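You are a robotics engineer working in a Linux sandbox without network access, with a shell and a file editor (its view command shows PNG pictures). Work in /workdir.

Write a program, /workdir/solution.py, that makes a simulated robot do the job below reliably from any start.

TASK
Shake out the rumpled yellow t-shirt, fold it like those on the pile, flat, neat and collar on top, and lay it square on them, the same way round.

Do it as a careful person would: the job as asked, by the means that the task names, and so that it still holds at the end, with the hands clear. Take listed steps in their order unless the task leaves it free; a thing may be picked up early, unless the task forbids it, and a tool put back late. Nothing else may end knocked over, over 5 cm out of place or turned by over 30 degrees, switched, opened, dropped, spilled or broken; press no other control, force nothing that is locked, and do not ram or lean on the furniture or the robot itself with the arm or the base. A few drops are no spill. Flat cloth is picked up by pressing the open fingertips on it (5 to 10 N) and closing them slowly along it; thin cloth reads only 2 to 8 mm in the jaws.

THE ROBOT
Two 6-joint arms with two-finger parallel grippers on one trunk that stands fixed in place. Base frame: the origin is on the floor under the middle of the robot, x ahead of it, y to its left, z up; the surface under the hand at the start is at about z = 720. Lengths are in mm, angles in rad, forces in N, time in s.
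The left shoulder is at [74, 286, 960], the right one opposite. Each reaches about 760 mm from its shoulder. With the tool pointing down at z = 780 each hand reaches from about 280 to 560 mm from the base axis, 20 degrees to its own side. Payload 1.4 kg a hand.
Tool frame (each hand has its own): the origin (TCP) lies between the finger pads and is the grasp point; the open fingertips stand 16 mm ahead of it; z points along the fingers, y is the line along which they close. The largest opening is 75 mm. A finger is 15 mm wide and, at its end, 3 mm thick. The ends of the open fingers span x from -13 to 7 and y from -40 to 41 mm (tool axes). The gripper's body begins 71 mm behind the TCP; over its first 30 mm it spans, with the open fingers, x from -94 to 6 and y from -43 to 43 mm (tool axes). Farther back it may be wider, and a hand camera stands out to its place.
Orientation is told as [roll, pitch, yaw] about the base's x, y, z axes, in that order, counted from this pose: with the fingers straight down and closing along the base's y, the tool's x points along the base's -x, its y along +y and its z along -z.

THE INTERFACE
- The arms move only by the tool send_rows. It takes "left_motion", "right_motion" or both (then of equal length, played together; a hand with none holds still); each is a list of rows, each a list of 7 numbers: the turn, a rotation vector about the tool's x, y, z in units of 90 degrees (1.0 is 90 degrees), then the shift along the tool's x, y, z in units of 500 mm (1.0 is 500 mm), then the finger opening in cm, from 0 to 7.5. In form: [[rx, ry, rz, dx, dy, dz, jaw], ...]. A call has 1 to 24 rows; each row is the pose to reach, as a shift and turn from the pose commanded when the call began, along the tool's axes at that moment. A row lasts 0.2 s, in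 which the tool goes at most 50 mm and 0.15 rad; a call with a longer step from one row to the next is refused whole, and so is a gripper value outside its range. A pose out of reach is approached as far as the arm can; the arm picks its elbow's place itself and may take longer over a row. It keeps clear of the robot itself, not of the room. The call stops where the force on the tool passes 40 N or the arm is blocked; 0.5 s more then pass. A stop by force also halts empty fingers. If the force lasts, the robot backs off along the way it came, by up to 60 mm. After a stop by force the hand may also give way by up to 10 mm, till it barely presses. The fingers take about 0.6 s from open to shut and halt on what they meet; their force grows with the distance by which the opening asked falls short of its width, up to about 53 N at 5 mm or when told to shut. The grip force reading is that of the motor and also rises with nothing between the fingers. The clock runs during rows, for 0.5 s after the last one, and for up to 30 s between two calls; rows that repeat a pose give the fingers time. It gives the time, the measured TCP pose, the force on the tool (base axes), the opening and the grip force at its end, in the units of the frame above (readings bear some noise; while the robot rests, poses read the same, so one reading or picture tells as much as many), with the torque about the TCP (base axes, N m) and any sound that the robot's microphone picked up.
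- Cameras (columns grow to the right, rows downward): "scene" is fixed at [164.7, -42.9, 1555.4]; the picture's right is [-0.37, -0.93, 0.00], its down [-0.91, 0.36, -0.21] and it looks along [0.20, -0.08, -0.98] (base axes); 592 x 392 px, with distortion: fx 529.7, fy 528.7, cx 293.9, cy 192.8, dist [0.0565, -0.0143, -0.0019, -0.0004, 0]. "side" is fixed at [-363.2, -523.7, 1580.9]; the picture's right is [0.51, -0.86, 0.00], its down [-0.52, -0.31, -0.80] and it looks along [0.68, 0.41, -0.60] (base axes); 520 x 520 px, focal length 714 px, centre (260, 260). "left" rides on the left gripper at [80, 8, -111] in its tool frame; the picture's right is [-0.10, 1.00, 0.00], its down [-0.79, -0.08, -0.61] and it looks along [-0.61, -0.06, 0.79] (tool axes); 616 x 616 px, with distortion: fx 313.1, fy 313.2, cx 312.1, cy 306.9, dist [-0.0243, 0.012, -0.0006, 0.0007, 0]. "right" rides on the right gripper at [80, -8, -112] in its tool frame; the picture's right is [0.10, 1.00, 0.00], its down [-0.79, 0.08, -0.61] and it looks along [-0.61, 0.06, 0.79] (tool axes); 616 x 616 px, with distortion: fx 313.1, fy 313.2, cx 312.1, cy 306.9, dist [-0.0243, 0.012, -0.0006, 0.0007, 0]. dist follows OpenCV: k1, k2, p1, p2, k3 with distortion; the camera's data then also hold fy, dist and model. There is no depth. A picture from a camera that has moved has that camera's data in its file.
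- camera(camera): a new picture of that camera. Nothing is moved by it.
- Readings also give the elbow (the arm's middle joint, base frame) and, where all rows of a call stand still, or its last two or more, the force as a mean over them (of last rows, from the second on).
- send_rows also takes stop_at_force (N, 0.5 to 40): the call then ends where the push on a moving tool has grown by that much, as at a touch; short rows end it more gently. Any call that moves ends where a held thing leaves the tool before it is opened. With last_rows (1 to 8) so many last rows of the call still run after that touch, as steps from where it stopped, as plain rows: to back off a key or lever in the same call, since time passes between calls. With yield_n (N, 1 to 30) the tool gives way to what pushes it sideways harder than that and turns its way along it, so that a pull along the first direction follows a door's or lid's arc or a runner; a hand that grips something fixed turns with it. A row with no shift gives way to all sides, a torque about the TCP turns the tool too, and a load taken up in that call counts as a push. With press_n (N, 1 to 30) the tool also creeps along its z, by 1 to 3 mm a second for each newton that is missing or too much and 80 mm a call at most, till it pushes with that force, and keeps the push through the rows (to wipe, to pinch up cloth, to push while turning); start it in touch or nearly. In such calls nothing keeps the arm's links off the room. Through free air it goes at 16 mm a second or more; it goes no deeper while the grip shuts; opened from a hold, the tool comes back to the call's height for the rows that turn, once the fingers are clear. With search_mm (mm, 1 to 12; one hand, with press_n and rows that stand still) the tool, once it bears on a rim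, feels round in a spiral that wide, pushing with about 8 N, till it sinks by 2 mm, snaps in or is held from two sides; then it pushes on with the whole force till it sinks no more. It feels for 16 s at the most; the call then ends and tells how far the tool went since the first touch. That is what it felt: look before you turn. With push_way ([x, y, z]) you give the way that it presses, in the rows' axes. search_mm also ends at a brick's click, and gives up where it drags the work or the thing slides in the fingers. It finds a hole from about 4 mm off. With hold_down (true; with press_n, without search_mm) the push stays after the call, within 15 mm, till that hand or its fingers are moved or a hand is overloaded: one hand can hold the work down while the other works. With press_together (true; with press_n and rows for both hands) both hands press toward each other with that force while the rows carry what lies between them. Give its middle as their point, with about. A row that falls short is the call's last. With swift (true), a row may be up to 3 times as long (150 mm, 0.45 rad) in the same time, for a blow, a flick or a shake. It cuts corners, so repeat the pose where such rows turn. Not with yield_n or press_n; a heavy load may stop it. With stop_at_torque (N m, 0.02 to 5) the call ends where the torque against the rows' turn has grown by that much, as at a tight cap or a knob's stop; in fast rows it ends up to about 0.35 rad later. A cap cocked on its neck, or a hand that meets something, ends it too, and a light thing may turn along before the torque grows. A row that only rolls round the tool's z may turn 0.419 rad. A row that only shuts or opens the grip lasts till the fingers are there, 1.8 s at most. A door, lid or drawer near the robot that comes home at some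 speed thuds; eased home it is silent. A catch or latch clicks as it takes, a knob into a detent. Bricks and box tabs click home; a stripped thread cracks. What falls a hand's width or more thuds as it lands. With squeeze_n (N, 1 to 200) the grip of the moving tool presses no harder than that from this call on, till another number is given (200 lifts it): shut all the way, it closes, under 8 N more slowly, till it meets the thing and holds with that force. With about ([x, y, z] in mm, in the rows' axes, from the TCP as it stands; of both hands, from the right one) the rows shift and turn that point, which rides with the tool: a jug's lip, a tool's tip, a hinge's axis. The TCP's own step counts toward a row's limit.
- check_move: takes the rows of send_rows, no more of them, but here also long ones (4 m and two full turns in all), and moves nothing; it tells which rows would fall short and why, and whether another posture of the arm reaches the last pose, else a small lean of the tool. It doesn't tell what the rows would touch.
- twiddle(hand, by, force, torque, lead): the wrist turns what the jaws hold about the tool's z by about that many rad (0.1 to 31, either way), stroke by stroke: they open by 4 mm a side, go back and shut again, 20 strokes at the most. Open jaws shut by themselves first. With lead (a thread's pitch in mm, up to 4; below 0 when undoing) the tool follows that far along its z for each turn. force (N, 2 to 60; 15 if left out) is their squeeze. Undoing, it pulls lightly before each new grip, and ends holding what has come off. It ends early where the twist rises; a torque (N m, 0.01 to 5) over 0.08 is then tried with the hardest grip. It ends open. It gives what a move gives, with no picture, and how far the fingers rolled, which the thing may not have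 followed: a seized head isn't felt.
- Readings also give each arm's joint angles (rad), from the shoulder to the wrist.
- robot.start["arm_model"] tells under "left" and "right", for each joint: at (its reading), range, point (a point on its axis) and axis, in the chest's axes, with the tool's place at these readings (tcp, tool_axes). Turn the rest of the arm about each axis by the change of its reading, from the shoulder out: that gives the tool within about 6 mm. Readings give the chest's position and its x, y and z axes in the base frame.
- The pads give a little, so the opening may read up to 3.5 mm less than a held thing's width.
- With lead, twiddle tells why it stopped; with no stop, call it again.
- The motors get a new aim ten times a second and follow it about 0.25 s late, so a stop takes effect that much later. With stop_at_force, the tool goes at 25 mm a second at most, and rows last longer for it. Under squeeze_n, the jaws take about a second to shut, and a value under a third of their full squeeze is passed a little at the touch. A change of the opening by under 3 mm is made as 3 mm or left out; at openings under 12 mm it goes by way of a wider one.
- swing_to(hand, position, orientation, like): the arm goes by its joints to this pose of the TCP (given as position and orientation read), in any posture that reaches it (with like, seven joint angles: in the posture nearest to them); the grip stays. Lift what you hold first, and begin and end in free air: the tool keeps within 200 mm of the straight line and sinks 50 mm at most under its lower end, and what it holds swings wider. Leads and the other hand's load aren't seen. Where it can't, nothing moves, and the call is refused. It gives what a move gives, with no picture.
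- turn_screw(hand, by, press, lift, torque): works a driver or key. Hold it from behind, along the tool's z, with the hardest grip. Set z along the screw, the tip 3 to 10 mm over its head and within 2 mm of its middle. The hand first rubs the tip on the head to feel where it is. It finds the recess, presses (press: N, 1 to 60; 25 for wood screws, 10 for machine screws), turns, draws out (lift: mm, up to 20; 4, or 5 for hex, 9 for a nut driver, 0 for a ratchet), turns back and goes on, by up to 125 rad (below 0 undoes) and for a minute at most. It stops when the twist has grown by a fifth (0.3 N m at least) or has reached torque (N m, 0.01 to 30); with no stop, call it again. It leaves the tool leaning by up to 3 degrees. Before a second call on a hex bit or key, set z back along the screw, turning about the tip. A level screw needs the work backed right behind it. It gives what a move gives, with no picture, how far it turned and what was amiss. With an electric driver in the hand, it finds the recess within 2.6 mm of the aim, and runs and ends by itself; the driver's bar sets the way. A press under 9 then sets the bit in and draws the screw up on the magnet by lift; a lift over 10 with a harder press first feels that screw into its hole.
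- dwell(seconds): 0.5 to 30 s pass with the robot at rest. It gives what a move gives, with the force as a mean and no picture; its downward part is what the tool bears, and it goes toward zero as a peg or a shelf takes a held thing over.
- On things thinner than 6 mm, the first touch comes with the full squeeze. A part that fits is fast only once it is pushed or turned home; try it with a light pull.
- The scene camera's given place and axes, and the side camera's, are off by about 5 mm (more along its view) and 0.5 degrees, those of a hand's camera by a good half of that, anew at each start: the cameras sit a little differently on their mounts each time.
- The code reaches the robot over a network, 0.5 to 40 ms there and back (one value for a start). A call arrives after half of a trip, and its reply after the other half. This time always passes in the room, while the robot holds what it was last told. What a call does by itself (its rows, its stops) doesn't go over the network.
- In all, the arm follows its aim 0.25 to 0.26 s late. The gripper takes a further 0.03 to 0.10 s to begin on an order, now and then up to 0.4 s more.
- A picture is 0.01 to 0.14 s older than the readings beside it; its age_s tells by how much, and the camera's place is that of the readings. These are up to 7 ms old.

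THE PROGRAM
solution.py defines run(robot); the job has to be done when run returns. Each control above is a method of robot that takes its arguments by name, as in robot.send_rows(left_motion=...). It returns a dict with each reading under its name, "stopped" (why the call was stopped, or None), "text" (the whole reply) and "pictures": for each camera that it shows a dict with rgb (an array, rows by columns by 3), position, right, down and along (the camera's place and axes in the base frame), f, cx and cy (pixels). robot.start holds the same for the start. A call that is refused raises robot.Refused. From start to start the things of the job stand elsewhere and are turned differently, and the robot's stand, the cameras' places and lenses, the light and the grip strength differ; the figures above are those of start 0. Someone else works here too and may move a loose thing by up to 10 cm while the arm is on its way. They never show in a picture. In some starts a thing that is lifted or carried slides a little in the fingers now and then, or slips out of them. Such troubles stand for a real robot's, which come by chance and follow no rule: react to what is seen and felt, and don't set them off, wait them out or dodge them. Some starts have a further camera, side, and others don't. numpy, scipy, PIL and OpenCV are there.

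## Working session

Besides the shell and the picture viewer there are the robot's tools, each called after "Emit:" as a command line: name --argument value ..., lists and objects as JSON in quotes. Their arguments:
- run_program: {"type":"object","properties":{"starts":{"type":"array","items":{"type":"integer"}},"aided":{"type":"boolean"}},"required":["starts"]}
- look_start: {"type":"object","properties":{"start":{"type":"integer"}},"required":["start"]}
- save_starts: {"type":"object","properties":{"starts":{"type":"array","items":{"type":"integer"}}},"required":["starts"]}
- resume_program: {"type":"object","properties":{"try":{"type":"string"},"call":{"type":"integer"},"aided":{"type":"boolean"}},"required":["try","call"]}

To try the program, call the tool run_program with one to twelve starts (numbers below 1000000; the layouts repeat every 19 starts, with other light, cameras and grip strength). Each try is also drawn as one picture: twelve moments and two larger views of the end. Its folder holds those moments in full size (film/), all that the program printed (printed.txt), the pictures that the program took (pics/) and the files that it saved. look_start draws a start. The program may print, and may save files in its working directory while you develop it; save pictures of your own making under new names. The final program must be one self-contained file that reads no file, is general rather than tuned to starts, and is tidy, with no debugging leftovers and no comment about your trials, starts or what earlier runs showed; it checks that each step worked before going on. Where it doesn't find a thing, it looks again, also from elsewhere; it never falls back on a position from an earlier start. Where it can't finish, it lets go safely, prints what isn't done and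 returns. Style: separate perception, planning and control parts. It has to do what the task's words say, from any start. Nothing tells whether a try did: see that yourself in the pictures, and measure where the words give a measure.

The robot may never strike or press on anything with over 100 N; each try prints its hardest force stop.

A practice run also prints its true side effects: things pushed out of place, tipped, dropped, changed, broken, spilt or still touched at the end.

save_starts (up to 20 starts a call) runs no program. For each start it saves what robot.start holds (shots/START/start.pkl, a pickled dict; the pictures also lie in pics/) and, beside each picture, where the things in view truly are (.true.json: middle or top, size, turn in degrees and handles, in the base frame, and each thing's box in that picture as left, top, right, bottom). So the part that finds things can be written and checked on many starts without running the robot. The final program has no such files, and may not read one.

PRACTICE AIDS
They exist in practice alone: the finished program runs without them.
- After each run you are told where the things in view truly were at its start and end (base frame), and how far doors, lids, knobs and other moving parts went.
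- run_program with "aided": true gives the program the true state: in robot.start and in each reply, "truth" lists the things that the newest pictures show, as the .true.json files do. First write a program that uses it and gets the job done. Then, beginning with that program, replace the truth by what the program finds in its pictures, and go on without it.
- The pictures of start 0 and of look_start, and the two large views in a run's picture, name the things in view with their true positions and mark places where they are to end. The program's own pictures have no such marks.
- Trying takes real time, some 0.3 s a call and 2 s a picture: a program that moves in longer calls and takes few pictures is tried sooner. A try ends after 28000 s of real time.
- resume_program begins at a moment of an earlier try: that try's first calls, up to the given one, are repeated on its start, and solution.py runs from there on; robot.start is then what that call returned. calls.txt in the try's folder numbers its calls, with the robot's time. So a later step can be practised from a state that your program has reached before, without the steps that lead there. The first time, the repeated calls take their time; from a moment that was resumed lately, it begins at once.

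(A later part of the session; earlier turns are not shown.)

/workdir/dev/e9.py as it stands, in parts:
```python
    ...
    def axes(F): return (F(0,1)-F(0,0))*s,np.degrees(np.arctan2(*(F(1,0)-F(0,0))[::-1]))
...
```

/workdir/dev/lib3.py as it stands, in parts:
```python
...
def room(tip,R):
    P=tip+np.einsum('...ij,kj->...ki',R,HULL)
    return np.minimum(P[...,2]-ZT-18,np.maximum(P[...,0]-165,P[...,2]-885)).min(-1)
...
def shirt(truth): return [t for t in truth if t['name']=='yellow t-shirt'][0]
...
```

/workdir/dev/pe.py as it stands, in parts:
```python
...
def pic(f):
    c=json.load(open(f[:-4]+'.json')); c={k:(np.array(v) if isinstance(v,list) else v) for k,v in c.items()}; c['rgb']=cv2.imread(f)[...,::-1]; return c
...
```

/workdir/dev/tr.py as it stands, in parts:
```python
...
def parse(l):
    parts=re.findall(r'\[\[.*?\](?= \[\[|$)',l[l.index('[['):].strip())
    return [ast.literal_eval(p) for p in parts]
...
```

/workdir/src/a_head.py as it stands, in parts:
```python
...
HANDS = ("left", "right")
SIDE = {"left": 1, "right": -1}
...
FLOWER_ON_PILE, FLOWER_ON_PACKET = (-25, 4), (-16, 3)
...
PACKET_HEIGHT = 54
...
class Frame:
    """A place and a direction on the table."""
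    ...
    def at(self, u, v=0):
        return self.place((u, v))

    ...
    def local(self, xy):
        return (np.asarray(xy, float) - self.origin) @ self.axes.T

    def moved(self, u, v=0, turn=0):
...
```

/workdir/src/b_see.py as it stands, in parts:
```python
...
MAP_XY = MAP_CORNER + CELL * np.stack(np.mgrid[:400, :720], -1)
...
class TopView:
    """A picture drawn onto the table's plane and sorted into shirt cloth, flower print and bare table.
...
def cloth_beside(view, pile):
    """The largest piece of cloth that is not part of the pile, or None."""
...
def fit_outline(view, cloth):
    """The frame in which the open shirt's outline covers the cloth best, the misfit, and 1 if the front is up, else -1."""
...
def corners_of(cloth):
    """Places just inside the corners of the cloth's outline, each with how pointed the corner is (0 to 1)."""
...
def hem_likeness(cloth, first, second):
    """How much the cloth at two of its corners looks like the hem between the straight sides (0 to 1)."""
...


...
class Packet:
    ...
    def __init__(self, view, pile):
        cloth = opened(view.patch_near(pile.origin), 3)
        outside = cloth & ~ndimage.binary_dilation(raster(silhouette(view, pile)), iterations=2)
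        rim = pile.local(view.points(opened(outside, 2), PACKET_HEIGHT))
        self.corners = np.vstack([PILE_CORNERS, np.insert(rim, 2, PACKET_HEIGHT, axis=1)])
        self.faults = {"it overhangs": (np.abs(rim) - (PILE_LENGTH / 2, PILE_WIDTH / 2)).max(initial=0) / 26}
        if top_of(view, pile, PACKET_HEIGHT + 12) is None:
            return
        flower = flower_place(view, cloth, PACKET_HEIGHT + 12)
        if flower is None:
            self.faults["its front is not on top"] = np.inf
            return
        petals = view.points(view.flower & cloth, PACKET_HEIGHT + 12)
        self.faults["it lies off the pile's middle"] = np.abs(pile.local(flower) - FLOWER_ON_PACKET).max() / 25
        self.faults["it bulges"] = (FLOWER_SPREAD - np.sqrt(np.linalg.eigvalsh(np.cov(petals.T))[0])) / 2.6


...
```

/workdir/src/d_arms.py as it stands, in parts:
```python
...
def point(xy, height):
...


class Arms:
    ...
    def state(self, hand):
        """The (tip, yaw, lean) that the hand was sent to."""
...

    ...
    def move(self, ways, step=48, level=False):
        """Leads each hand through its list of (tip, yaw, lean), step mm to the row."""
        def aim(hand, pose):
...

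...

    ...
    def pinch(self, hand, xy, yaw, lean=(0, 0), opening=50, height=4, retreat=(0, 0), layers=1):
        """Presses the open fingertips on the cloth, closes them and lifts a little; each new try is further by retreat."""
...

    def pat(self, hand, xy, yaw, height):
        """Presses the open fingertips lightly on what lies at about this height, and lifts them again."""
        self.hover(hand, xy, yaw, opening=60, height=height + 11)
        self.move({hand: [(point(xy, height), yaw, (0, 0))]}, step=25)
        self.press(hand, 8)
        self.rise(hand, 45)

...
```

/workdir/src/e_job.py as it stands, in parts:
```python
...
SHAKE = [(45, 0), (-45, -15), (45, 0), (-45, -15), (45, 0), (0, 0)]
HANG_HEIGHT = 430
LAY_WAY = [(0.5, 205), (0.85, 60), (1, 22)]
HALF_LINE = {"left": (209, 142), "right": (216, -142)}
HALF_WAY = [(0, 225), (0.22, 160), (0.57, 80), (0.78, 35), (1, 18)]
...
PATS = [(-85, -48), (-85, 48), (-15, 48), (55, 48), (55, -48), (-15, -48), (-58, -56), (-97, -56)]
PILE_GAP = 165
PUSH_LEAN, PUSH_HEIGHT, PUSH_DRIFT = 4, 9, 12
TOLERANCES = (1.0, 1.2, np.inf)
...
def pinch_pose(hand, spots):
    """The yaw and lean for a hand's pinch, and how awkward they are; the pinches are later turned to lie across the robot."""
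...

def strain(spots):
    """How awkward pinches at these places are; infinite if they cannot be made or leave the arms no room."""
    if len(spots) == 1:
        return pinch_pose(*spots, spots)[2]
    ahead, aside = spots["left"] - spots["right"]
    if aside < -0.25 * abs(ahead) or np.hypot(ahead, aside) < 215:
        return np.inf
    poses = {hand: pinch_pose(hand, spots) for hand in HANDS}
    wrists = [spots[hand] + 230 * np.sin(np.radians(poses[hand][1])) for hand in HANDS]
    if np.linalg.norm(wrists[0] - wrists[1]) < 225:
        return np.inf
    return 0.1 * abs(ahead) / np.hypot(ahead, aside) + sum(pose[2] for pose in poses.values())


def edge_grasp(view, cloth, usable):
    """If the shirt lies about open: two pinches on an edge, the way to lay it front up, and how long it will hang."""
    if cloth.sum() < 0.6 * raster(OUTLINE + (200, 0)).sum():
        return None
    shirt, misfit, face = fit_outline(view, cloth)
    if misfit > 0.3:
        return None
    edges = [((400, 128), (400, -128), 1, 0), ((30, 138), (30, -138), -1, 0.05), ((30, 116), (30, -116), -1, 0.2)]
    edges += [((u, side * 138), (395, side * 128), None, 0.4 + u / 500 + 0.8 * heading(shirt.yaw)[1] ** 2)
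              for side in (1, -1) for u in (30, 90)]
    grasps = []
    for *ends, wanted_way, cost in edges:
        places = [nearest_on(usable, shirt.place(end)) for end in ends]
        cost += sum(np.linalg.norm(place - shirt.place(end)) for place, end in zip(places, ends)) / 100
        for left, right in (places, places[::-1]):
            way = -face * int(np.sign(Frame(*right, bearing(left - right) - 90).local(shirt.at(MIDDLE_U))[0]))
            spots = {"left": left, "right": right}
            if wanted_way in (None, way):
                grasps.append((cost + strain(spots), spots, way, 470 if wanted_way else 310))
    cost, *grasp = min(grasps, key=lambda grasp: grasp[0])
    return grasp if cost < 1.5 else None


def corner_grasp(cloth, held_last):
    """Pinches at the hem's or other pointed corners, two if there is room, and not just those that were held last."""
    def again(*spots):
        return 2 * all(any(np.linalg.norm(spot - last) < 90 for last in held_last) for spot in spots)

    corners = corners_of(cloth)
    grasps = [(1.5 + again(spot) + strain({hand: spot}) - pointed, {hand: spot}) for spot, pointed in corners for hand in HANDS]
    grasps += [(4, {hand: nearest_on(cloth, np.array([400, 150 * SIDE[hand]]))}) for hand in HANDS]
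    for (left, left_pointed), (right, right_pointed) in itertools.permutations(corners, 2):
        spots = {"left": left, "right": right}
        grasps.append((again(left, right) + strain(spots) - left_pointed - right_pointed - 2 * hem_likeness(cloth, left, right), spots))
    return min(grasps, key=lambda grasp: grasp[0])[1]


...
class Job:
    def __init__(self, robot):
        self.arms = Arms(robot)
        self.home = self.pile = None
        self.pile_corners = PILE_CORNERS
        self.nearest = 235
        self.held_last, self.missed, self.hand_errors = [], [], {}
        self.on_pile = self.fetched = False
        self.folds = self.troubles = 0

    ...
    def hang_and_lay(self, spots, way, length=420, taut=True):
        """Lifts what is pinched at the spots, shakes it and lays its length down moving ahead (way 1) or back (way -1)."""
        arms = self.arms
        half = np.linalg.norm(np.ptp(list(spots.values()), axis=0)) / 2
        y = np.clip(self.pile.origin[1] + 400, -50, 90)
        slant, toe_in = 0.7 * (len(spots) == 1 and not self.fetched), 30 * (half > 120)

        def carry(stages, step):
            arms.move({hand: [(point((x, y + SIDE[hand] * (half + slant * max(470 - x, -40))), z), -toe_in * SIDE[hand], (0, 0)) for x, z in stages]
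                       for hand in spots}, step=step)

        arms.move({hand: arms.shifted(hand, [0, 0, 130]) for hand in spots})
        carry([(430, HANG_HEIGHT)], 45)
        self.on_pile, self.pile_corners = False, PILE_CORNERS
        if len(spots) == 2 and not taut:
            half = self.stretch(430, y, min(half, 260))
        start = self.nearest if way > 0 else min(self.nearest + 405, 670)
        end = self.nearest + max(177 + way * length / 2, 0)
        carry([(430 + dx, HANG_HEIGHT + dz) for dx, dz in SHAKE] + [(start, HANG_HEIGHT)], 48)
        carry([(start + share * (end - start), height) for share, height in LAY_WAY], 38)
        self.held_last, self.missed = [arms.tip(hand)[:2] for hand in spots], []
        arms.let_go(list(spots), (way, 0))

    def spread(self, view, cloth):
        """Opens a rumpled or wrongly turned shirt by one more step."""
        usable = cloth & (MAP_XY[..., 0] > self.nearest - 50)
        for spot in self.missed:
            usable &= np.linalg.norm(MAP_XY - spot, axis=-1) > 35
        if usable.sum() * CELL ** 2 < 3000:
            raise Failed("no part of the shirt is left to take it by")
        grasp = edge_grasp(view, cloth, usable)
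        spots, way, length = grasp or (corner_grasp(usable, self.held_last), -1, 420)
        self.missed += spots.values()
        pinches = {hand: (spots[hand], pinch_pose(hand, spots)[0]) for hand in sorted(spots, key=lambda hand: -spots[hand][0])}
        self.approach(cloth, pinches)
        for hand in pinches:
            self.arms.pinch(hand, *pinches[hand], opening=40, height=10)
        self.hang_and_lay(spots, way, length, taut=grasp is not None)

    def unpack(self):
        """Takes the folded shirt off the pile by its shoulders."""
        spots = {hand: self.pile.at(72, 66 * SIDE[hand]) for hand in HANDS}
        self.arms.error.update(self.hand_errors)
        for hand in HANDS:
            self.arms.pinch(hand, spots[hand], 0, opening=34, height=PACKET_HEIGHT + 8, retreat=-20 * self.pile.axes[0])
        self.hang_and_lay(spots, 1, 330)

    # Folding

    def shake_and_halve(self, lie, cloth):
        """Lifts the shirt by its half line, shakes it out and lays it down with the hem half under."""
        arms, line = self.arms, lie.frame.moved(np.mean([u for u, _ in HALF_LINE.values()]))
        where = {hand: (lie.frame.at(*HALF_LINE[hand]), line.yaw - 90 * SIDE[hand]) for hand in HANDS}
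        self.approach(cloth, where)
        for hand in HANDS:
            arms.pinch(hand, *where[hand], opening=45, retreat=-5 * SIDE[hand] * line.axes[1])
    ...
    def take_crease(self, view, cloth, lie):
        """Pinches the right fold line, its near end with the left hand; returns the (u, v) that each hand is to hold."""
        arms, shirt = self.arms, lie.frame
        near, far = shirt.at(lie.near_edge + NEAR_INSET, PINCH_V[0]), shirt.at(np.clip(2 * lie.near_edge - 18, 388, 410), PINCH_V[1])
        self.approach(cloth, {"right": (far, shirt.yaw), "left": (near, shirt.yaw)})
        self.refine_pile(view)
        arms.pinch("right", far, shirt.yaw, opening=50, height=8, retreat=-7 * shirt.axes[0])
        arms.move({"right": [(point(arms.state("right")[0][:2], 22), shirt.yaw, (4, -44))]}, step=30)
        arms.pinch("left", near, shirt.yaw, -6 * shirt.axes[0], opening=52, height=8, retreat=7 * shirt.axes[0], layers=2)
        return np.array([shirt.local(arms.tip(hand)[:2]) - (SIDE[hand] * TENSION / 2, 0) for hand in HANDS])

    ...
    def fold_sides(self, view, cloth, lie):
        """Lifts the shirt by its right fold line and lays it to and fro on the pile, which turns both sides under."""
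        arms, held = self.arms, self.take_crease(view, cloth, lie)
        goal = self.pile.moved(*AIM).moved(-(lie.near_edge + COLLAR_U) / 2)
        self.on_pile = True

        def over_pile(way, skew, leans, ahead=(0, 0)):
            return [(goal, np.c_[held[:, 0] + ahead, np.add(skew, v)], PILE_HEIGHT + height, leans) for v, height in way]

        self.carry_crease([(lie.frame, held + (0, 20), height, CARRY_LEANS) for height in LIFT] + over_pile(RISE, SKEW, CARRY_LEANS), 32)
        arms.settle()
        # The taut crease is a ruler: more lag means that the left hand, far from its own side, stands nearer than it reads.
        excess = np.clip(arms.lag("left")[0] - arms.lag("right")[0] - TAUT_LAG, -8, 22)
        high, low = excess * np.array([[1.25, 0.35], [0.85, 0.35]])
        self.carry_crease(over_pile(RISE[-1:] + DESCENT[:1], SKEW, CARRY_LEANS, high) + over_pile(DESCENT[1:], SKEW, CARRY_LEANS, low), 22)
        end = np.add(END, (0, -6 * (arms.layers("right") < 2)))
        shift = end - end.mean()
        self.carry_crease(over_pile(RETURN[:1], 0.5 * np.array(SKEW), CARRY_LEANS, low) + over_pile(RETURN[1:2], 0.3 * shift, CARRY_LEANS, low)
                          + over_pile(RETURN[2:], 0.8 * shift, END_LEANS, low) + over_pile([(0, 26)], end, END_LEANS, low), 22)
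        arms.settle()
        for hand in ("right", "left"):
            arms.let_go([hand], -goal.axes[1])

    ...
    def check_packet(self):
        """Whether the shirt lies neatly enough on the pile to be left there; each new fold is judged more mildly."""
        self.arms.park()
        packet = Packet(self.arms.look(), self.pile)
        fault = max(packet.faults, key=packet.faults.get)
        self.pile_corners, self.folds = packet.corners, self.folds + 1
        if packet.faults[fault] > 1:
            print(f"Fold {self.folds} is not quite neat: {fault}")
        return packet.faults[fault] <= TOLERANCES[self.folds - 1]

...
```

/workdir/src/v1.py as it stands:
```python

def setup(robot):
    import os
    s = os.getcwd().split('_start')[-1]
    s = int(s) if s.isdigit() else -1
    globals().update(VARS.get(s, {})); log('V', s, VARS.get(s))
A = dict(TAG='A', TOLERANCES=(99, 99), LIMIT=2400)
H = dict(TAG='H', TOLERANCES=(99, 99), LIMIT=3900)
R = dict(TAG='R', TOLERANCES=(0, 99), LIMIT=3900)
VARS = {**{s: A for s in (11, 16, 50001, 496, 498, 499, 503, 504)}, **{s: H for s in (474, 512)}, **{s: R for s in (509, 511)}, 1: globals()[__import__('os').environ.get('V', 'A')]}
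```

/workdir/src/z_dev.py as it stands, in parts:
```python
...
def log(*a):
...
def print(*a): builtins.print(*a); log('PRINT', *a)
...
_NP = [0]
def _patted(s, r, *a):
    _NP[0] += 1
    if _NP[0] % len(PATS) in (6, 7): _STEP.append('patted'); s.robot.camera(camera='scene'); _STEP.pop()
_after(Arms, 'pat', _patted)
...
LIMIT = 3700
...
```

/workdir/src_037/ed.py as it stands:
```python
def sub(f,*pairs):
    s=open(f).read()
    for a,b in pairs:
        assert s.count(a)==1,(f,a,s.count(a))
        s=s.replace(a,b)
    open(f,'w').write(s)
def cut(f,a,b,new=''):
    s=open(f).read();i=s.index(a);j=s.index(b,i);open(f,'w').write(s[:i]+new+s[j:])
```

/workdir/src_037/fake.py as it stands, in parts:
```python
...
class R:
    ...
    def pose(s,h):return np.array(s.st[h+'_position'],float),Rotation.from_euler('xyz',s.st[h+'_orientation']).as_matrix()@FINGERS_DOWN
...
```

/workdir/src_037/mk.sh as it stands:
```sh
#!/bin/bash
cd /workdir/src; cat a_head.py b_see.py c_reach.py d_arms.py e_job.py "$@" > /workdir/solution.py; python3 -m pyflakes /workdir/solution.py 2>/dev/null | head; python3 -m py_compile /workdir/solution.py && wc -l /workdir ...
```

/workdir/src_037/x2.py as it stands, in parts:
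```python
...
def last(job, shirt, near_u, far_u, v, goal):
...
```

View /workdir/m1.png

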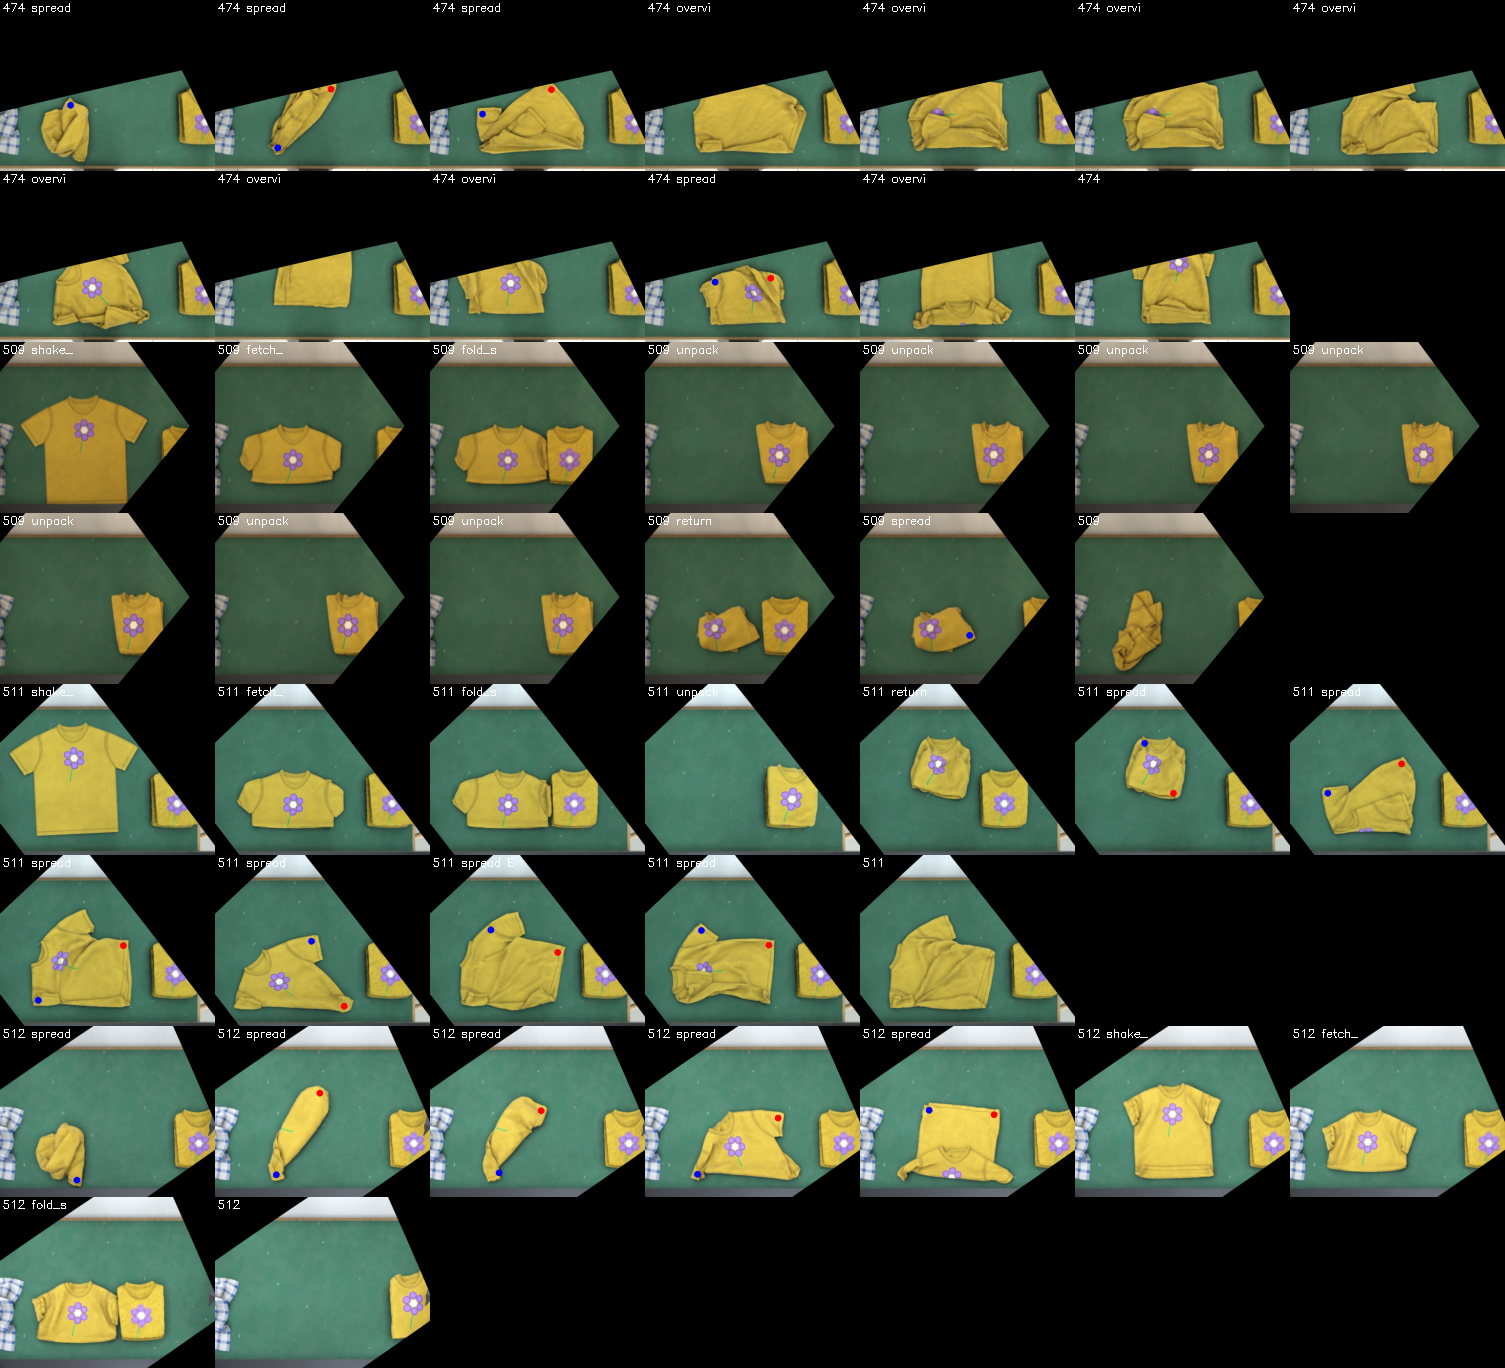

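```bash
cd /workdir/dev; cat > hs3.py <<'E'
from pe import *
r='/workdir/runs/'+sys.argv[1]; L=open(r+'/log.txt').read().split('\n'); P=sorted(glob.glob(r+'/pics/*_scene.png'))[1:]; k=-1
pile=Frame(371,float(sys.argv[2]),0)
for i,l in enumerate(L):
    if l.startswith('PIC') and l.split()[2]=='scene':
        k+=1
        if l.split()[3]=='see_shirt' and any('spread' in x for x in L[i+1:i+4]):
            v=TopView(pic(P[k])); cloth=cloth_beside(v,pile); t=parse(l)[0]; hem=np.array(t[2])[:2,:2]
            cs=corners_of(cloth&(MAP_XY[...,0]>185)); a,b=[min(cs,key=lambda c:np.linalg.norm(c[0]-h))[0] for h in hem]
            sh,m,face=fit_outline(v,cloth)
            print(k,'hem',hem.tolist(),'corners',a.round(),b.round(),'d%.0f'%np.linalg.norm(a-b),'like %.2f'%hem_likeness(cloth,a,b),'fit m%.2f yaw%.0f'%(m,sh.yaw),face)
            for x,y in ((a,b),(b,a)):
                s={'left':x,'right':y}; print('    ','strain %.2f'%strain(s),[(round(p[0]),p[1].round().tolist(),round(p[2],2)) for p in (pinch_pose(h,s) for h in HANDS)])
E
python3 hs3.py 040_start511 -288; grep -A14 "unpack real" ../runs/040_start511/log.txt | grep -v PIC | cut -c1-200 | head -16;  grep -B12 "the left hand did not" ../runs/040_start509/log.txt | grep -v PIC | cut -c1-230 | head -13;  grep -B8 "FAILED" ../runs/040_start474/log.txt ../runs/040_start512/log.txt -h | grep -v PIC | cut -c1-230
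```

```text
11 hem [[498, 178], [437, 173]] corners [487. 187.] [433. 184.] d54 like 0.00 fit m0.48 yaw156 1
     strain inf [(-65, [0.0, 0.0], np.float64(0.0)), (55, [-17.0, -24.0], np.float64(0.22))]
     strain inf [(5, [0.0, 0.0], np.float64(0.0)), (65, [-16.0, -35.0], inf)]
13 hem [[509, -42], [341, -71]] corners [513. -37.] [248. -54.] d265 like 0.17 fit m0.32 yaw132 -1
     strain inf [(-65, [-8.0, 18.0], np.float64(0.07)), (-5, [9.0, -1.0], np.float64(0.03))]
     strain inf [(5, [9.0, 1.0], np.float64(0.03)), (65, [-4.0, -9.0], np.float64(0.03))]
15 hem [[242, -85], [456, -108]] corners [243. -92.] [469. -86.] d226 like 0.35 fit m0.24 yaw70 1
     strain inf [(5, [12.0, 1.0], np.float64(0.04)), (65, [0.0, 0.0], np.float64(0.0))]
     strain inf [(-65, [-8.0, 17.0], np.float64(0.06)), (-5, [12.0, -1.0], np.float64(0.04))]
17 hem [[341, 17], [215, -139]] corners [486.  15.] [ 234. -120.] d285 like 0.09 fit m0.19 yaw46 1
     strain 0.16 [(-61, [-3.0, 6.0], np.float64(0.02)), (-1, [16.0, -0.0], np.float64(0.05))]
     strain inf [(5, [16.0, 1.0], np.float64(0.05)), (65, [-5.0, -10.0], np.float64(0.04))]
19 hem [[433, -128], [273, -53]] corners [ 446. -109.] [261. -74.] d188 like 0.24 fit m0.22 yaw68 -1
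     strain inf [(-65, [-8.0, 17.0], np.float64(0.06)), (-5, [3.0, -0.0], np.float64(0.01))]
     strain inf [(5, [3.0, 0.0], np.float64(0.01)), (65, [0.0, 0.0], np.float64(0.0))]
21 hem [[253, -79], [456, -107]] corners [255. -73.] [471. -87.] d217 like 0.17 fit m0.34 yaw95 1
     strain inf [(5, [6.0, 1.0], np.float64(0.02)), (65, [0.0, 0.0], np.float64(0.0))]
     strain inf [(-65, [-8.0, 17.0], np.float64(0.06)), (-5, [6.0, -1.0], np.float64(0.02))]
> 124 unpack real 1658
[128] t=189 press |l [439 -94 776] y0 l[-24 -1] d[1 -1 -6] F[-0 0 6] w33.9 0
[130] t=192 rose |l [440 -96 791] y0 l[-24 -1] d[2 -2 0] F[-1 1 0] w4.5 58
[134] t=198 press |r [436 -227 768] y0 l[0 -0] d[-1 -2 -14] F[-1 0 6] w33.9 0
[136] t=201 rose |r [434 -223 775] y0 l[0 -0] d[-3 3 0] F[-2 0 -1] w2.9 58
> 136 hang_and_lay 1 330 real 1863
[137] t=202 mv |l [437 -95 911] y-0 l[-28 7] d[-1 -1 -10] F[3 -3 1] w4.5 58 |r [434 -222 903] y0 l[0 -0] d[-3 3 -1] F[-0 1 -1] w2.9 58
[138] t=204 mv |l [432 157 1141] y-0 l[-32 16] d[2 1 -9] F[1 -1 1] w4.5 58 |r [425 24 1151] y0 l[-32 -32] d[-5 -0 1] F[-2 -2 -3] w2.9 58
[139] t=208 mv |l [235 156 1141] y-0 l[-26 22] d[-0 0 -9] F[-0 -1 1] w4.2 58 |r [236 26 1152] y-0 l[-14 -28] d[1 2 2] F[-1 0 -1] w2.9 58
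[140] t=212 mv |l [571 155 736] y-0 l[-14 4] d[-6 -1 -6] F[-4 2 -0] w4.5 58 |r [573 25 748] y-0 l[-26 -12] d[-4 1 6] F[-5 -2 -0] w2.9 58
> 142 see_shirt real 2045
= read_lie None
> 143 return_pile real 2047
> 143 slide_pile F(355,-289,-1.8) real 2047
[292] t=394 press |l [442 -89 783] y0 l[-23 -1] d[-1 -2 1] F[2 -2 5] w34.2 0
[294] t=397 rose |l [441 -90 793] y0 l[-23 -1] d[-2 -3 0] F[2 -4 -1] w2.9 50
! 297 right : row 1 (row 1: the arm would meet the robot's body; short by 0.0 mm and 0.0 rad)
! 298 right : row 1 (row 1: the arm would meet the robot's body; short by 0.0 mm and 0.0 rad)
! 299 right : row 1 (row 1: the arm would meet the robot's body; short by 0.0 mm and 0.0 rad)
[299] t=402 press |r [440 -220 782] y-0 l[-0 0] d[0 0 0] F[1 1 0] w33.9 0
[301] t=404 rose |r [438 -220 798] y-0 l[-0 0] d[-2 0 -0] F[2 -0 -2] w2.6 50
> 301 hang_and_lay 1 330 real 3416
[302] t=405 mv |l [441 -87 914] y-0 l[-29 5] d[-3 0 -9] F[-3 4 -1] w2.9 51 |r [438 -221 927] y-0 l[-0 0] d[-2 -1 -1] F[-3 0 -0] w2.6 50
[303] t=407 mv |l [427 159 1147] y0 l[-30 16] d[-3 3 -3] F[0 -1 1] w2.9 50 |r [430 23 1153] y-0 l[-28 -26] d[-0 -1 3] F[-2 -1 -4] w2.4 50
[304] t=411 mv |l [233 158 1146] y-0 l[-24 24] d[-2 2 -4] F[1 0 1] w2.9 50 |r [237 27 1157] y0 l[-10 -22] d[2 3 7] F[-1 -0 -1] w2.4 50
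! 305 right : row 7 (row 7: the arm would meet the other arm; short by 16.0 mm and 0.017 rad)
FAILED hang_and_lay the left hand did not get to its place
= camera_error [8.9 -6.1 -5.1 -2 0.9 4.4]
= hand_error (array([9., -6]), np.float64(4.4), array([0.9, 2 ]))
= has_moved False
[128] t=210 press |r [483 -142 722] y65 l[0 0] d[3 -0 -8] F[-1 -1 6] w39.9 0
[130] t=217 rose |r [480 -143 727] y65 l[0 0] d[0 -1 -0] F[1 1 -0] w3.8 14
! 131 left : row 12 (row 12: the arm would meet the other arm; short by 7.0 mm and 0.0 rad)
FAILED spread the left hand did not get to its place
--
[40] t=54 press |r [571 -6 729] y61 l[-12 -22] d[7 4 -1] F[-2 -2 6] w40.2 1
[42] t=57 rose |r [569 -4 731] y61 l[-12 -22] d[4 7 0] F[4 3 0] w2.0 52
[46] t=63 press |l [230 169 721] y1 l[20 -1] d[-0 1 -9] F[2 1 9] w40.2 0
[48] t=65 rose |l [232 171 732] y1 l[20 -1] d[1 2 -0] F[0 1 -1] w0.0 40
[52] t=69 press |l [229 169 721] y1 l[20 -1] d[-1 1 -9] F[0 0 6] w40.2 0
[54] t=72 rose |l [231 167 738] y1 l[20 -1] d[-0 -1 0] F[1 -0 0] w0.0 40
[58] t=76 press |l [230 169 722] y1 l[20 -1] d[-1 1 -8] F[0 0 5] w40.2 0
[60] t=78 rose |l [230 166 737] y1 l[20 -1] d[-0 -2 0] F[0 -0 0] w0.4 52
FAILED spread the left hand could not pinch the cloth
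```

```bash
cd /workdir/dev; grep -E "read_lie|fit_outline|edge_grasp|corner_grasp|^> [0-9]+ (spread|shake|overview)|camera_error" ../runs/040_start474/log.txt | awk '/overview/{o=1;next} /camera_error/{if(o){print "   ov",$0;o=0};next} {print}' | cut -c1-150 | sed 's/array//g' | tail -42
```

```text
= fit_outline F(256,-212,68.4) m0.15 face-1
= edge_grasp ({'left': ([516., 102]), 'right': ([418., -178])}, [-1, 310])
   ov = camera_error [0.3 -5.8 -0.4 -0.9 1.9 0.3]
= read_lie None
> 116 spread real 1532
= fit_outline F(379,-212,106.4) m0.30 face-1
= edge_grasp None
= corner_grasp {'left': ([248., -165]), 'right': ([480., -142])}
   ov = camera_error [1.4 -6.1 -0.5 -0.8 2 0.3]
= read_lie None
> 144 spread real 1696
= fit_outline F(384,-212,107.5) m0.30 face-1
= edge_grasp None
= corner_grasp {'left': ([490., 104]), 'right': ([429., -148])}
   ov = camera_error [-4.2 -1.8 -2.1 -1.4 1.4 0.4]
= read_lie None
> 179 spread real 2060
= fit_outline F(166,-189,55.8) m0.23 face-1
= edge_grasp None
= corner_grasp {'left': ([535., -54]), 'right': ([240., -164])}
   ov = camera_error [-10.1 -10.3 -1.4 -0.2 0.5 0.4]
= read_lie None
> 213 spread real 2388
= fit_outline F(156,-179,49.0) m0.27 face1
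= edge_grasp ({'left': ([314., 172]), 'right': ([506., 36])}, [1, 470])
   ov = camera_error [-4.8 -8 -0.4 -0.4 1.3 0.4]
= read_lie Lie0 F(263,12,-2.6) e21 m0.071 fl[318 -5]
> 242 shake_and_halve Lie0 F(263,12,-2.6) e21 m0.071 fl[318 -5] real 2792
   ov = camera_error [-23.6 -13.5 0.9 -0.4 -1.6 -0.2]
= read_lie None
> 271 spread real 3029
= edge_grasp None
= corner_grasp {'left': ([276., 239]), 'right': ([279., -26])}
= read_lie None
> 299 spread real 3281
= edge_grasp None
= corner_grasp {'left': ([385., 133]), 'right': ([401., -95])}
   ov = camera_error [-9.3 -5.4 0.4 -0.7 0.8 0.5]
= read_lie None
> 334 spread real 3515
= fit_outline F(532,50,-170.5) m0.24 face-1
= edge_grasp ({'left': ([472., 134]), 'right': ([526., -90])}, [-1, 470])
```

```bash
cd /workdir/runs; for f in 03[0-9]_*/log.txt 040_*/log.txt; do awk -v f=${f%/log.txt} '/^> [0-9]+ shake_and_halve/{ if ($0 !~ /m0.00[0-3]/) {p=$0; w=1} } w&&/read_lie/{print f, p, "=>", $0; w=0}' $f; done | sed 's/> [0-9]* shake_and_halve//; s/real [0-9]*//' | cut -c1-170
```

```text
031_start307  Lie0 F(269,28,-2.3) e0 m0.068 fl[315 -4]  => = read_lie Lie1 F(37,83,1.7) e210 m0.035 fl[317 -2]
040_start474  Lie0 F(263,12,-2.6) e21 m0.071 fl[318 -5]  => = read_lie None
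040_start512  Lie0 F(156,10,1.8) e61 m0.029 fl[319 -2]  => = read_lie Lie1 F(44,102,-0.9) e200 m0.032 fl[317 1]
```

```bash
cd /workdir/src; cat > e5.py <<'E'
from ed import *
sub('d_arms.py',('''    def pat(self''','''    def lean_aside(self, hand, height):
        """Tips a hand that holds the cloth to its own side, which leaves room for the other one."""
        tip, yaw, _ = self.state(hand)
        self.move({hand: [(point(tip[:2], height), yaw, (4, 44 * SIDE[hand]))]}, step=30)

    def pat(self'''))
cut('e_job.py','def strain(','def edge_grasp(','''def gap_between(spots):
    return np.linalg.norm(np.ptp(list(spots.values()), axis=0))


def far_first(spots):
    return sorted(spots, key=lambda hand: -spots[hand][0])


def strain(spots):
    """How awkward pinches at these places are; infinite if they cannot be made or leave the arms no room."""
    if len(spots) == 1:
        return pinch_pose(*spots, spots)[2]
    ahead, aside = spots["left"] - spots["right"]
    if aside < -0.25 * abs(ahead) or gap_between(spots) < 170:
        return np.inf
    poses = {hand: pinch_pose(hand, spots) for hand in HANDS}
    wrists = {hand: spots[hand] + 230 * np.sin(np.radians(poses[hand][1])) for hand in HANDS}
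    if gap_between(spots) < CROWDED:
        first = far_first(spots)[0]
        wrists[first] = spots[first] + (0, 130 * SIDE[first])
    if gap_between(wrists) < 225:
        return np.inf
    return 0.1 * abs(ahead) / gap_between(spots) + sum(pose[2] for pose in poses.values())


''')
sub('e_job.py',('HANG_HEIGHT = 430\n','HANG_HEIGHT = 430\nCROWDED = 290\n'),
('''def corner_grasp(cloth, held_last):
    """Pinches at the hem's or other pointed corners, two if there is room, and not just those that were held last."""''',
'''def corner_grasp(cloth, held_last, one_hand):
    """Pinches at the hem's or other pointed corners, two if there is room, and not just those that were held last."""'''),
('''        grasps.append((again(left, right) + strain(spots) - left_pointed - right_pointed - 2 * hem_likeness(cloth, left, right), spots))
''','''        if not one_hand and gap_between(spots) > 215:
            merit = left_pointed + right_pointed + 2 * hem_likeness(cloth, left, right)
            grasps.append((again(left, right) + strain(spots) - merit, spots))
'''),
('''        half = np.linalg.norm(np.ptp(list(spots.values()), axis=0)) / 2
''','''        half = gap_between(spots) / 2
'''),
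('''        slant, toe_in = 0.7 * (len(spots) == 1 and not self.fetched), 30 * (half > 120)
''','''        slant, toe_in, lean_out = 0.7 * (len(spots) == 1 and not self.fetched), 30 * (half > 120), 22 * (0 < half <= 120)
'''),
('''            arms.move({hand: [(point((x, y + SIDE[hand] * (half + slant * max(470 - x, -40))), z), -toe_in * SIDE[hand], (0, 0)) for x, z in stages]
                       for hand in spots}, step=step)
''','''            arms.move({hand: [(point((x, y + SIDE[hand] * (half + slant * max(470 - x, -40))), z), -toe_in * SIDE[hand],
                               (0, lean_out * SIDE[hand])) for x, z in stages] for hand in spots}, step=step)
'''),
('''        """Opens a rumpled or wrongly turned shirt by one more step."""
''','''        """Opens a rumpled or wrongly turned shirt by one more step; after many in vain, it begins anew from one corner."""
        self.spreads += 1
'''),
('''(corner_grasp(usable, self.held_last), -1, 420)''','''(corner_grasp(usable, self.held_last, self.spreads % 8 == 0), -1, 420)'''),
('''        grasp = edge_grasp(view, cloth, usable)
''','''        grasp = edge_grasp(view, cloth, usable) if self.spreads % 8 else None
'''),
('for hand in sorted(spots, key=lambda hand: -spots[hand][0])}','for hand in far_first(spots)}'),
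('''        for hand in pinches:
            self.arms.pinch(hand, *pinches[hand], opening=40, height=10)
''','''        for hand in pinches:
            self.arms.pinch(hand, *pinches[hand], opening=40, height=10)
            if len(self.arms.holding) < len(spots) and gap_between(spots) < CROWDED:
                self.arms.lean_aside(hand, 30)
'''),
('self.folds = self.troubles = 0','self.spreads = self.folds = self.troubles = 0'),
('''        arms.move({"right": [(point(arms.state("right")[0][:2], 22), shirt.yaw, (4, -44))]}, step=30)
''','''        arms.lean_aside("right", 22)
'''),
('''        self.pile_corners, self.folds = packet.corners, self.folds + 1
''','''        self.pile_corners, self.packet_place = packet.corners, packet.place
        self.spreads, self.folds = 0, self.folds + 1
'''),
('self.home = self.pile = None','self.home = self.pile = self.packet_place = None'),
('''        self.on_pile = True
''','''        self.on_pile, self.packet_place = True, self.pile
'''))
cut('e_job.py','    def unpack(','    # Folding','''    def unpack(self):
        """Takes the folded shirt off the pile by its shoulders."""
        arms, packet = self.arms, self.packet_place
        spots = {hand: packet.at(88, 70 * SIDE[hand]) for hand in HANDS}
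        arms.error.update(self.hand_errors)
        arms.pinch("right", spots["right"], 0, opening=30, height=PACKET_HEIGHT + 8, retreat=-15 * packet.axes[0])
        arms.lean_aside("right", PACKET_HEIGHT + 20)
        arms.pinch("left", spots["left"], 0, opening=30, height=PACKET_HEIGHT + 8, retreat=-15 * packet.axes[0])
        self.hang_and_lay(spots, 1, 440)

''')
sub('b_see.py',('''        self.faults = {"it overhangs"''','''        self.place = pile
        self.faults = {"it overhangs"'''),
('''        self.faults["it lies off the pile's middle"] = np.abs(pile.local(flower) - FLOWER_ON_PACKET).max() / 25
''','''        offset = pile.local(flower) - FLOWER_ON_PACKET
        self.place = pile.moved(*offset)
        self.faults["it lies off the pile's middle"] = np.abs(offset).max() / 25
'''))
E
python3 e5.py; bash mk.sh z_dev.py v1.py; cd ../dev; python3 hs3.py 040_start511 -288 | grep -v "strain inf" | cut -c1-150; cat hs2.py
```

```text
1244 /workdir/solution.py
11 hem [[498, 178], [437, 173]] corners [487. 187.] [433. 184.] d54 like 0.00 fit m0.48 yaw156 1
13 hem [[509, -42], [341, -71]] corners [513. -37.] [248. -54.] d265 like 0.17 fit m0.32 yaw132 -1
     strain 0.20 [(-65, [-8.0, 18.0], np.float64(0.07)), (-5, [9.0, -1.0], np.float64(0.03))]
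     strain 0.16 [(5, [9.0, 1.0], np.float64(0.03)), (65, [-4.0, -9.0], np.float64(0.03))]
15 hem [[242, -85], [456, -108]] corners [243. -92.] [469. -86.] d226 like 0.35 fit m0.24 yaw70 1
     strain 0.20 [(-65, [-8.0, 17.0], np.float64(0.06)), (-5, [12.0, -1.0], np.float64(0.04))]
17 hem [[341, 17], [215, -139]] corners [486.  15.] [ 234. -120.] d285 like 0.09 fit m0.19 yaw46 1
     strain 0.16 [(-61, [-3.0, 6.0], np.float64(0.02)), (-1, [16.0, -0.0], np.float64(0.05))]
19 hem [[433, -128], [273, -53]] corners [ 446. -109.] [261. -74.] d188 like 0.24 fit m0.22 yaw68 -1
     strain 0.11 [(5, [3.0, 0.0], np.float64(0.01)), (65, [0.0, 0.0], np.float64(0.0))]
21 hem [[253, -79], [456, -107]] corners [255. -73.] [471. -87.] d217 like 0.17 fit m0.34 yaw95 1
     strain 0.12 [(5, [6.0, 1.0], np.float64(0.02)), (65, [0.0, 0.0], np.float64(0.0))]
     strain 0.18 [(-65, [-8.0, 17.0], np.float64(0.06)), (-5, [6.0, -1.0], np.float64(0.02))]
from eg import *
rows=[];W=int(sys.argv[2]);N=int(sys.argv[3]);ims=[]
for r in sorted(sum([glob.glob('/workdir/runs/'+p) for p in sys.argv[1].split(',')],[])):
    L=open(r+'/log.txt').read().split('\n');P=sorted(glob.glob(r+'/pics/*_scene.json'))[1:];k=-1;pile=None
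    for i,l in enumerate(L):
        if 'fit_pile' in l and (pile is None or float(re.search(r'F\(.*?,(.*?),',l)[1])<-130): pile=Frame(*[float(x) for x in re.search(r'F\((.*?)\)',l)[1].split(',')])
        if l.startswith('PIC') and l.split()[2]=='scene':
            k+=1
            if k<len(P) and (l.split()[3]=='see_shirt' and 'lie None' in L[i+1] or l.split()[3]=='end'):
                v=load(P[k]);cloth=cloth_beside(v,pile)
                if cloth is None: continue
                im=np.ascontiguousarray(v.rgb.astype(np.uint8)[...,::-1]);lie=read_lie(v,cloth);g=edge_grasp(v,cloth,cloth);sp=g[0] if g else corner_grasp(cloth,[])
                for h,(x,y) in sp.items(): cv2.circle(im,(int((y+720)/2),int((x-100)/2)),9,(0,0,255) if h=='right' else (255,0,0),-1)
                im=cv2.resize(im[20:370,130:570][::-1,::-1],(W,W*350//440),interpolation=cv2.INTER_AREA)
                t=r[-3:]+(f' L e{lie.near_edge:.0f} m{lie.misfit:.2f}' if lie else '')+(f' E{g[1]}' if g else '')+(f' h{hem_likeness(cloth,*sp.values()):.1f}' if len(sp)==2 else '')
                cv2.putText(im,t,(2,11),0,.38,(255,255,255),1);ims.append(im)
ims+=[np.zeros_like(ims[0])]*(-len(ims)%N);cv2.imwrite('/workdir/m1.png',np.vstack([np.hstack(ims[j:j+N]) for j in range(0,len(ims),N)]))
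```

```bash
cd /workdir/src; cat > e6.py <<'E'
from ed import *
sub('e_job.py',('(0, 130 * SIDE[first])','(0, 145 * SIDE[first])'),
('''        self.spreads += 1
''',''),
('''        grasp = edge_grasp(view, cloth, usable) if self.spreads % 8 else None
''','''        grasp = edge_grasp(view, cloth, usable)
'''),
('self.spreads % 8 == 0), -1, 420)\n','self.spreads >= 7), -1, 420)\n        self.spreads = (self.spreads + 1) * (len(spots) == 2)\n'))
E
python3 e6.py; bash mk.sh z_dev.py v1.py; cd ../dev; sed -i 's/corner_grasp(cloth,\[\])/corner_grasp(cloth,[],False)/' hs2.py; head -12 eg.py; python3 hs2.py '040_start511,040_start512,037_start493,035_start*' 190 8
```

```text
1244 /workdir/solution.py
import glob,json,sys,re,numpy as np,cv2
from span import *
def load(p):
    c=json.load(open(p));c['rgb']=cv2.imread(p[:-4]+'png')[...,::-1]
    for q in('right','down','along'):c[q]=np.array(c[q])
    return TopView(c)
if __name__=='__main__':
  P=sorted(glob.glob('/workdir/runs/034_start417/pics/*_scene.json'))
  for p in P[-5::2]:
    v=load(p);cloth=cloth_beside(v,Frame(371,-388,0));shirt,m,face=fit_outline(v,cloth);print(p[-15:],shirt.origin.round(),round(shirt.yaw),round(m,2),face)
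    for *ends,w in [((400, 128), (400, -128), 1), ((30, 138), (30, -138), -1), ((30, 116), (30, -116), -1)]:
        pl=[nearest_on(cloth, shirt.place(e)) for e in ends];sp=dict(zip(HANDS,pl))
```

View /workdir/m1.png

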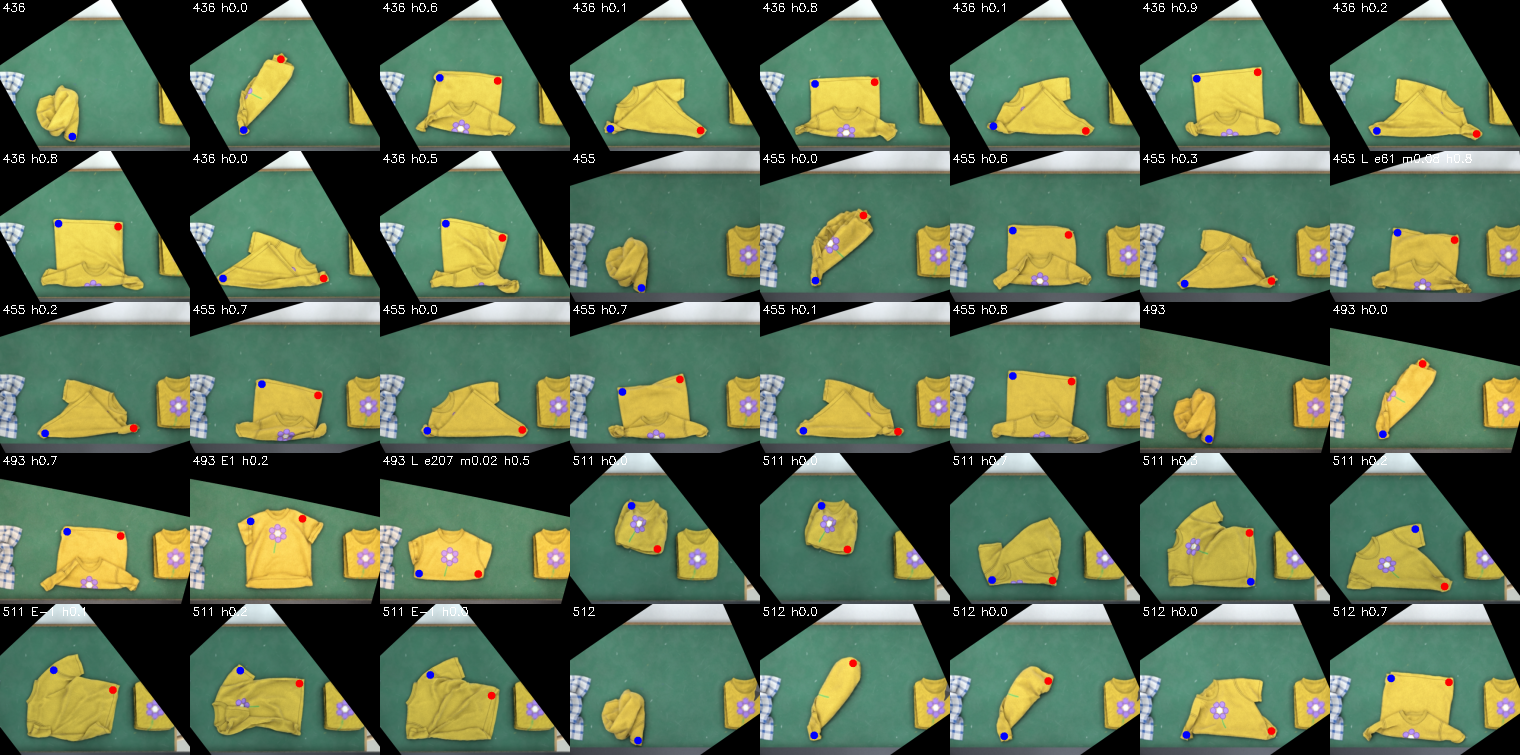

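```bash
cd /workdir/src; python3 - <<'E'
from ed import *
sub('e_job.py',('PUSH_DRIFT = 4, 9, 12','PUSH_DRIFT = 4, 9, 18'))
sub('v1.py',('(11, 16, 50001, 496, 498, 499, 503, 504)','(16, 50001, 513, 519, 520)'),('(474, 512)','(531, 550, 569, 588)'),('(509, 511)','(509, 526, 516)'),("(99, 99), LIMIT=3900","(99, 99), LIMIT=3700"),("(0, 99), LIMIT=3900","(0, 99), LIMIT=3700"))
sub('z_dev.py',("if _NP[0] % len(PATS) in (6, 7)","if False"))
E
bash mk.sh z_dev.py v1.py; V=R timeout 300 python3 fake.py "((326,-96,-1),(471,-488,0))" 2>&1 | tail -8; grep -A3 "unpack" /tmp/fk_start1/log.txt | cut -c1-150 | head
```

```text
1244 /workdir/solution.py
Fold 1 is not quite neat: it bulges
Fold 2 is not quite neat: it bulges
F(446,-484,0.0) 375.40000000000066
> 133 unpack real 3
[136] t=159 press |r [493 -255 782] y0 l[-0 0] d[-0 0 -0] F[0 0 8] w30.0 20
[138] t=161 rose |r [493 -255 806] y0 l[-0 0] d[-0 0 0] F[0 0 0] w6.5 20
[142] t=168 press |l [487 -115 782] y-0 l[-34 -0] d[-0 -0 -0] F[0 0 8] w30.0 20
```

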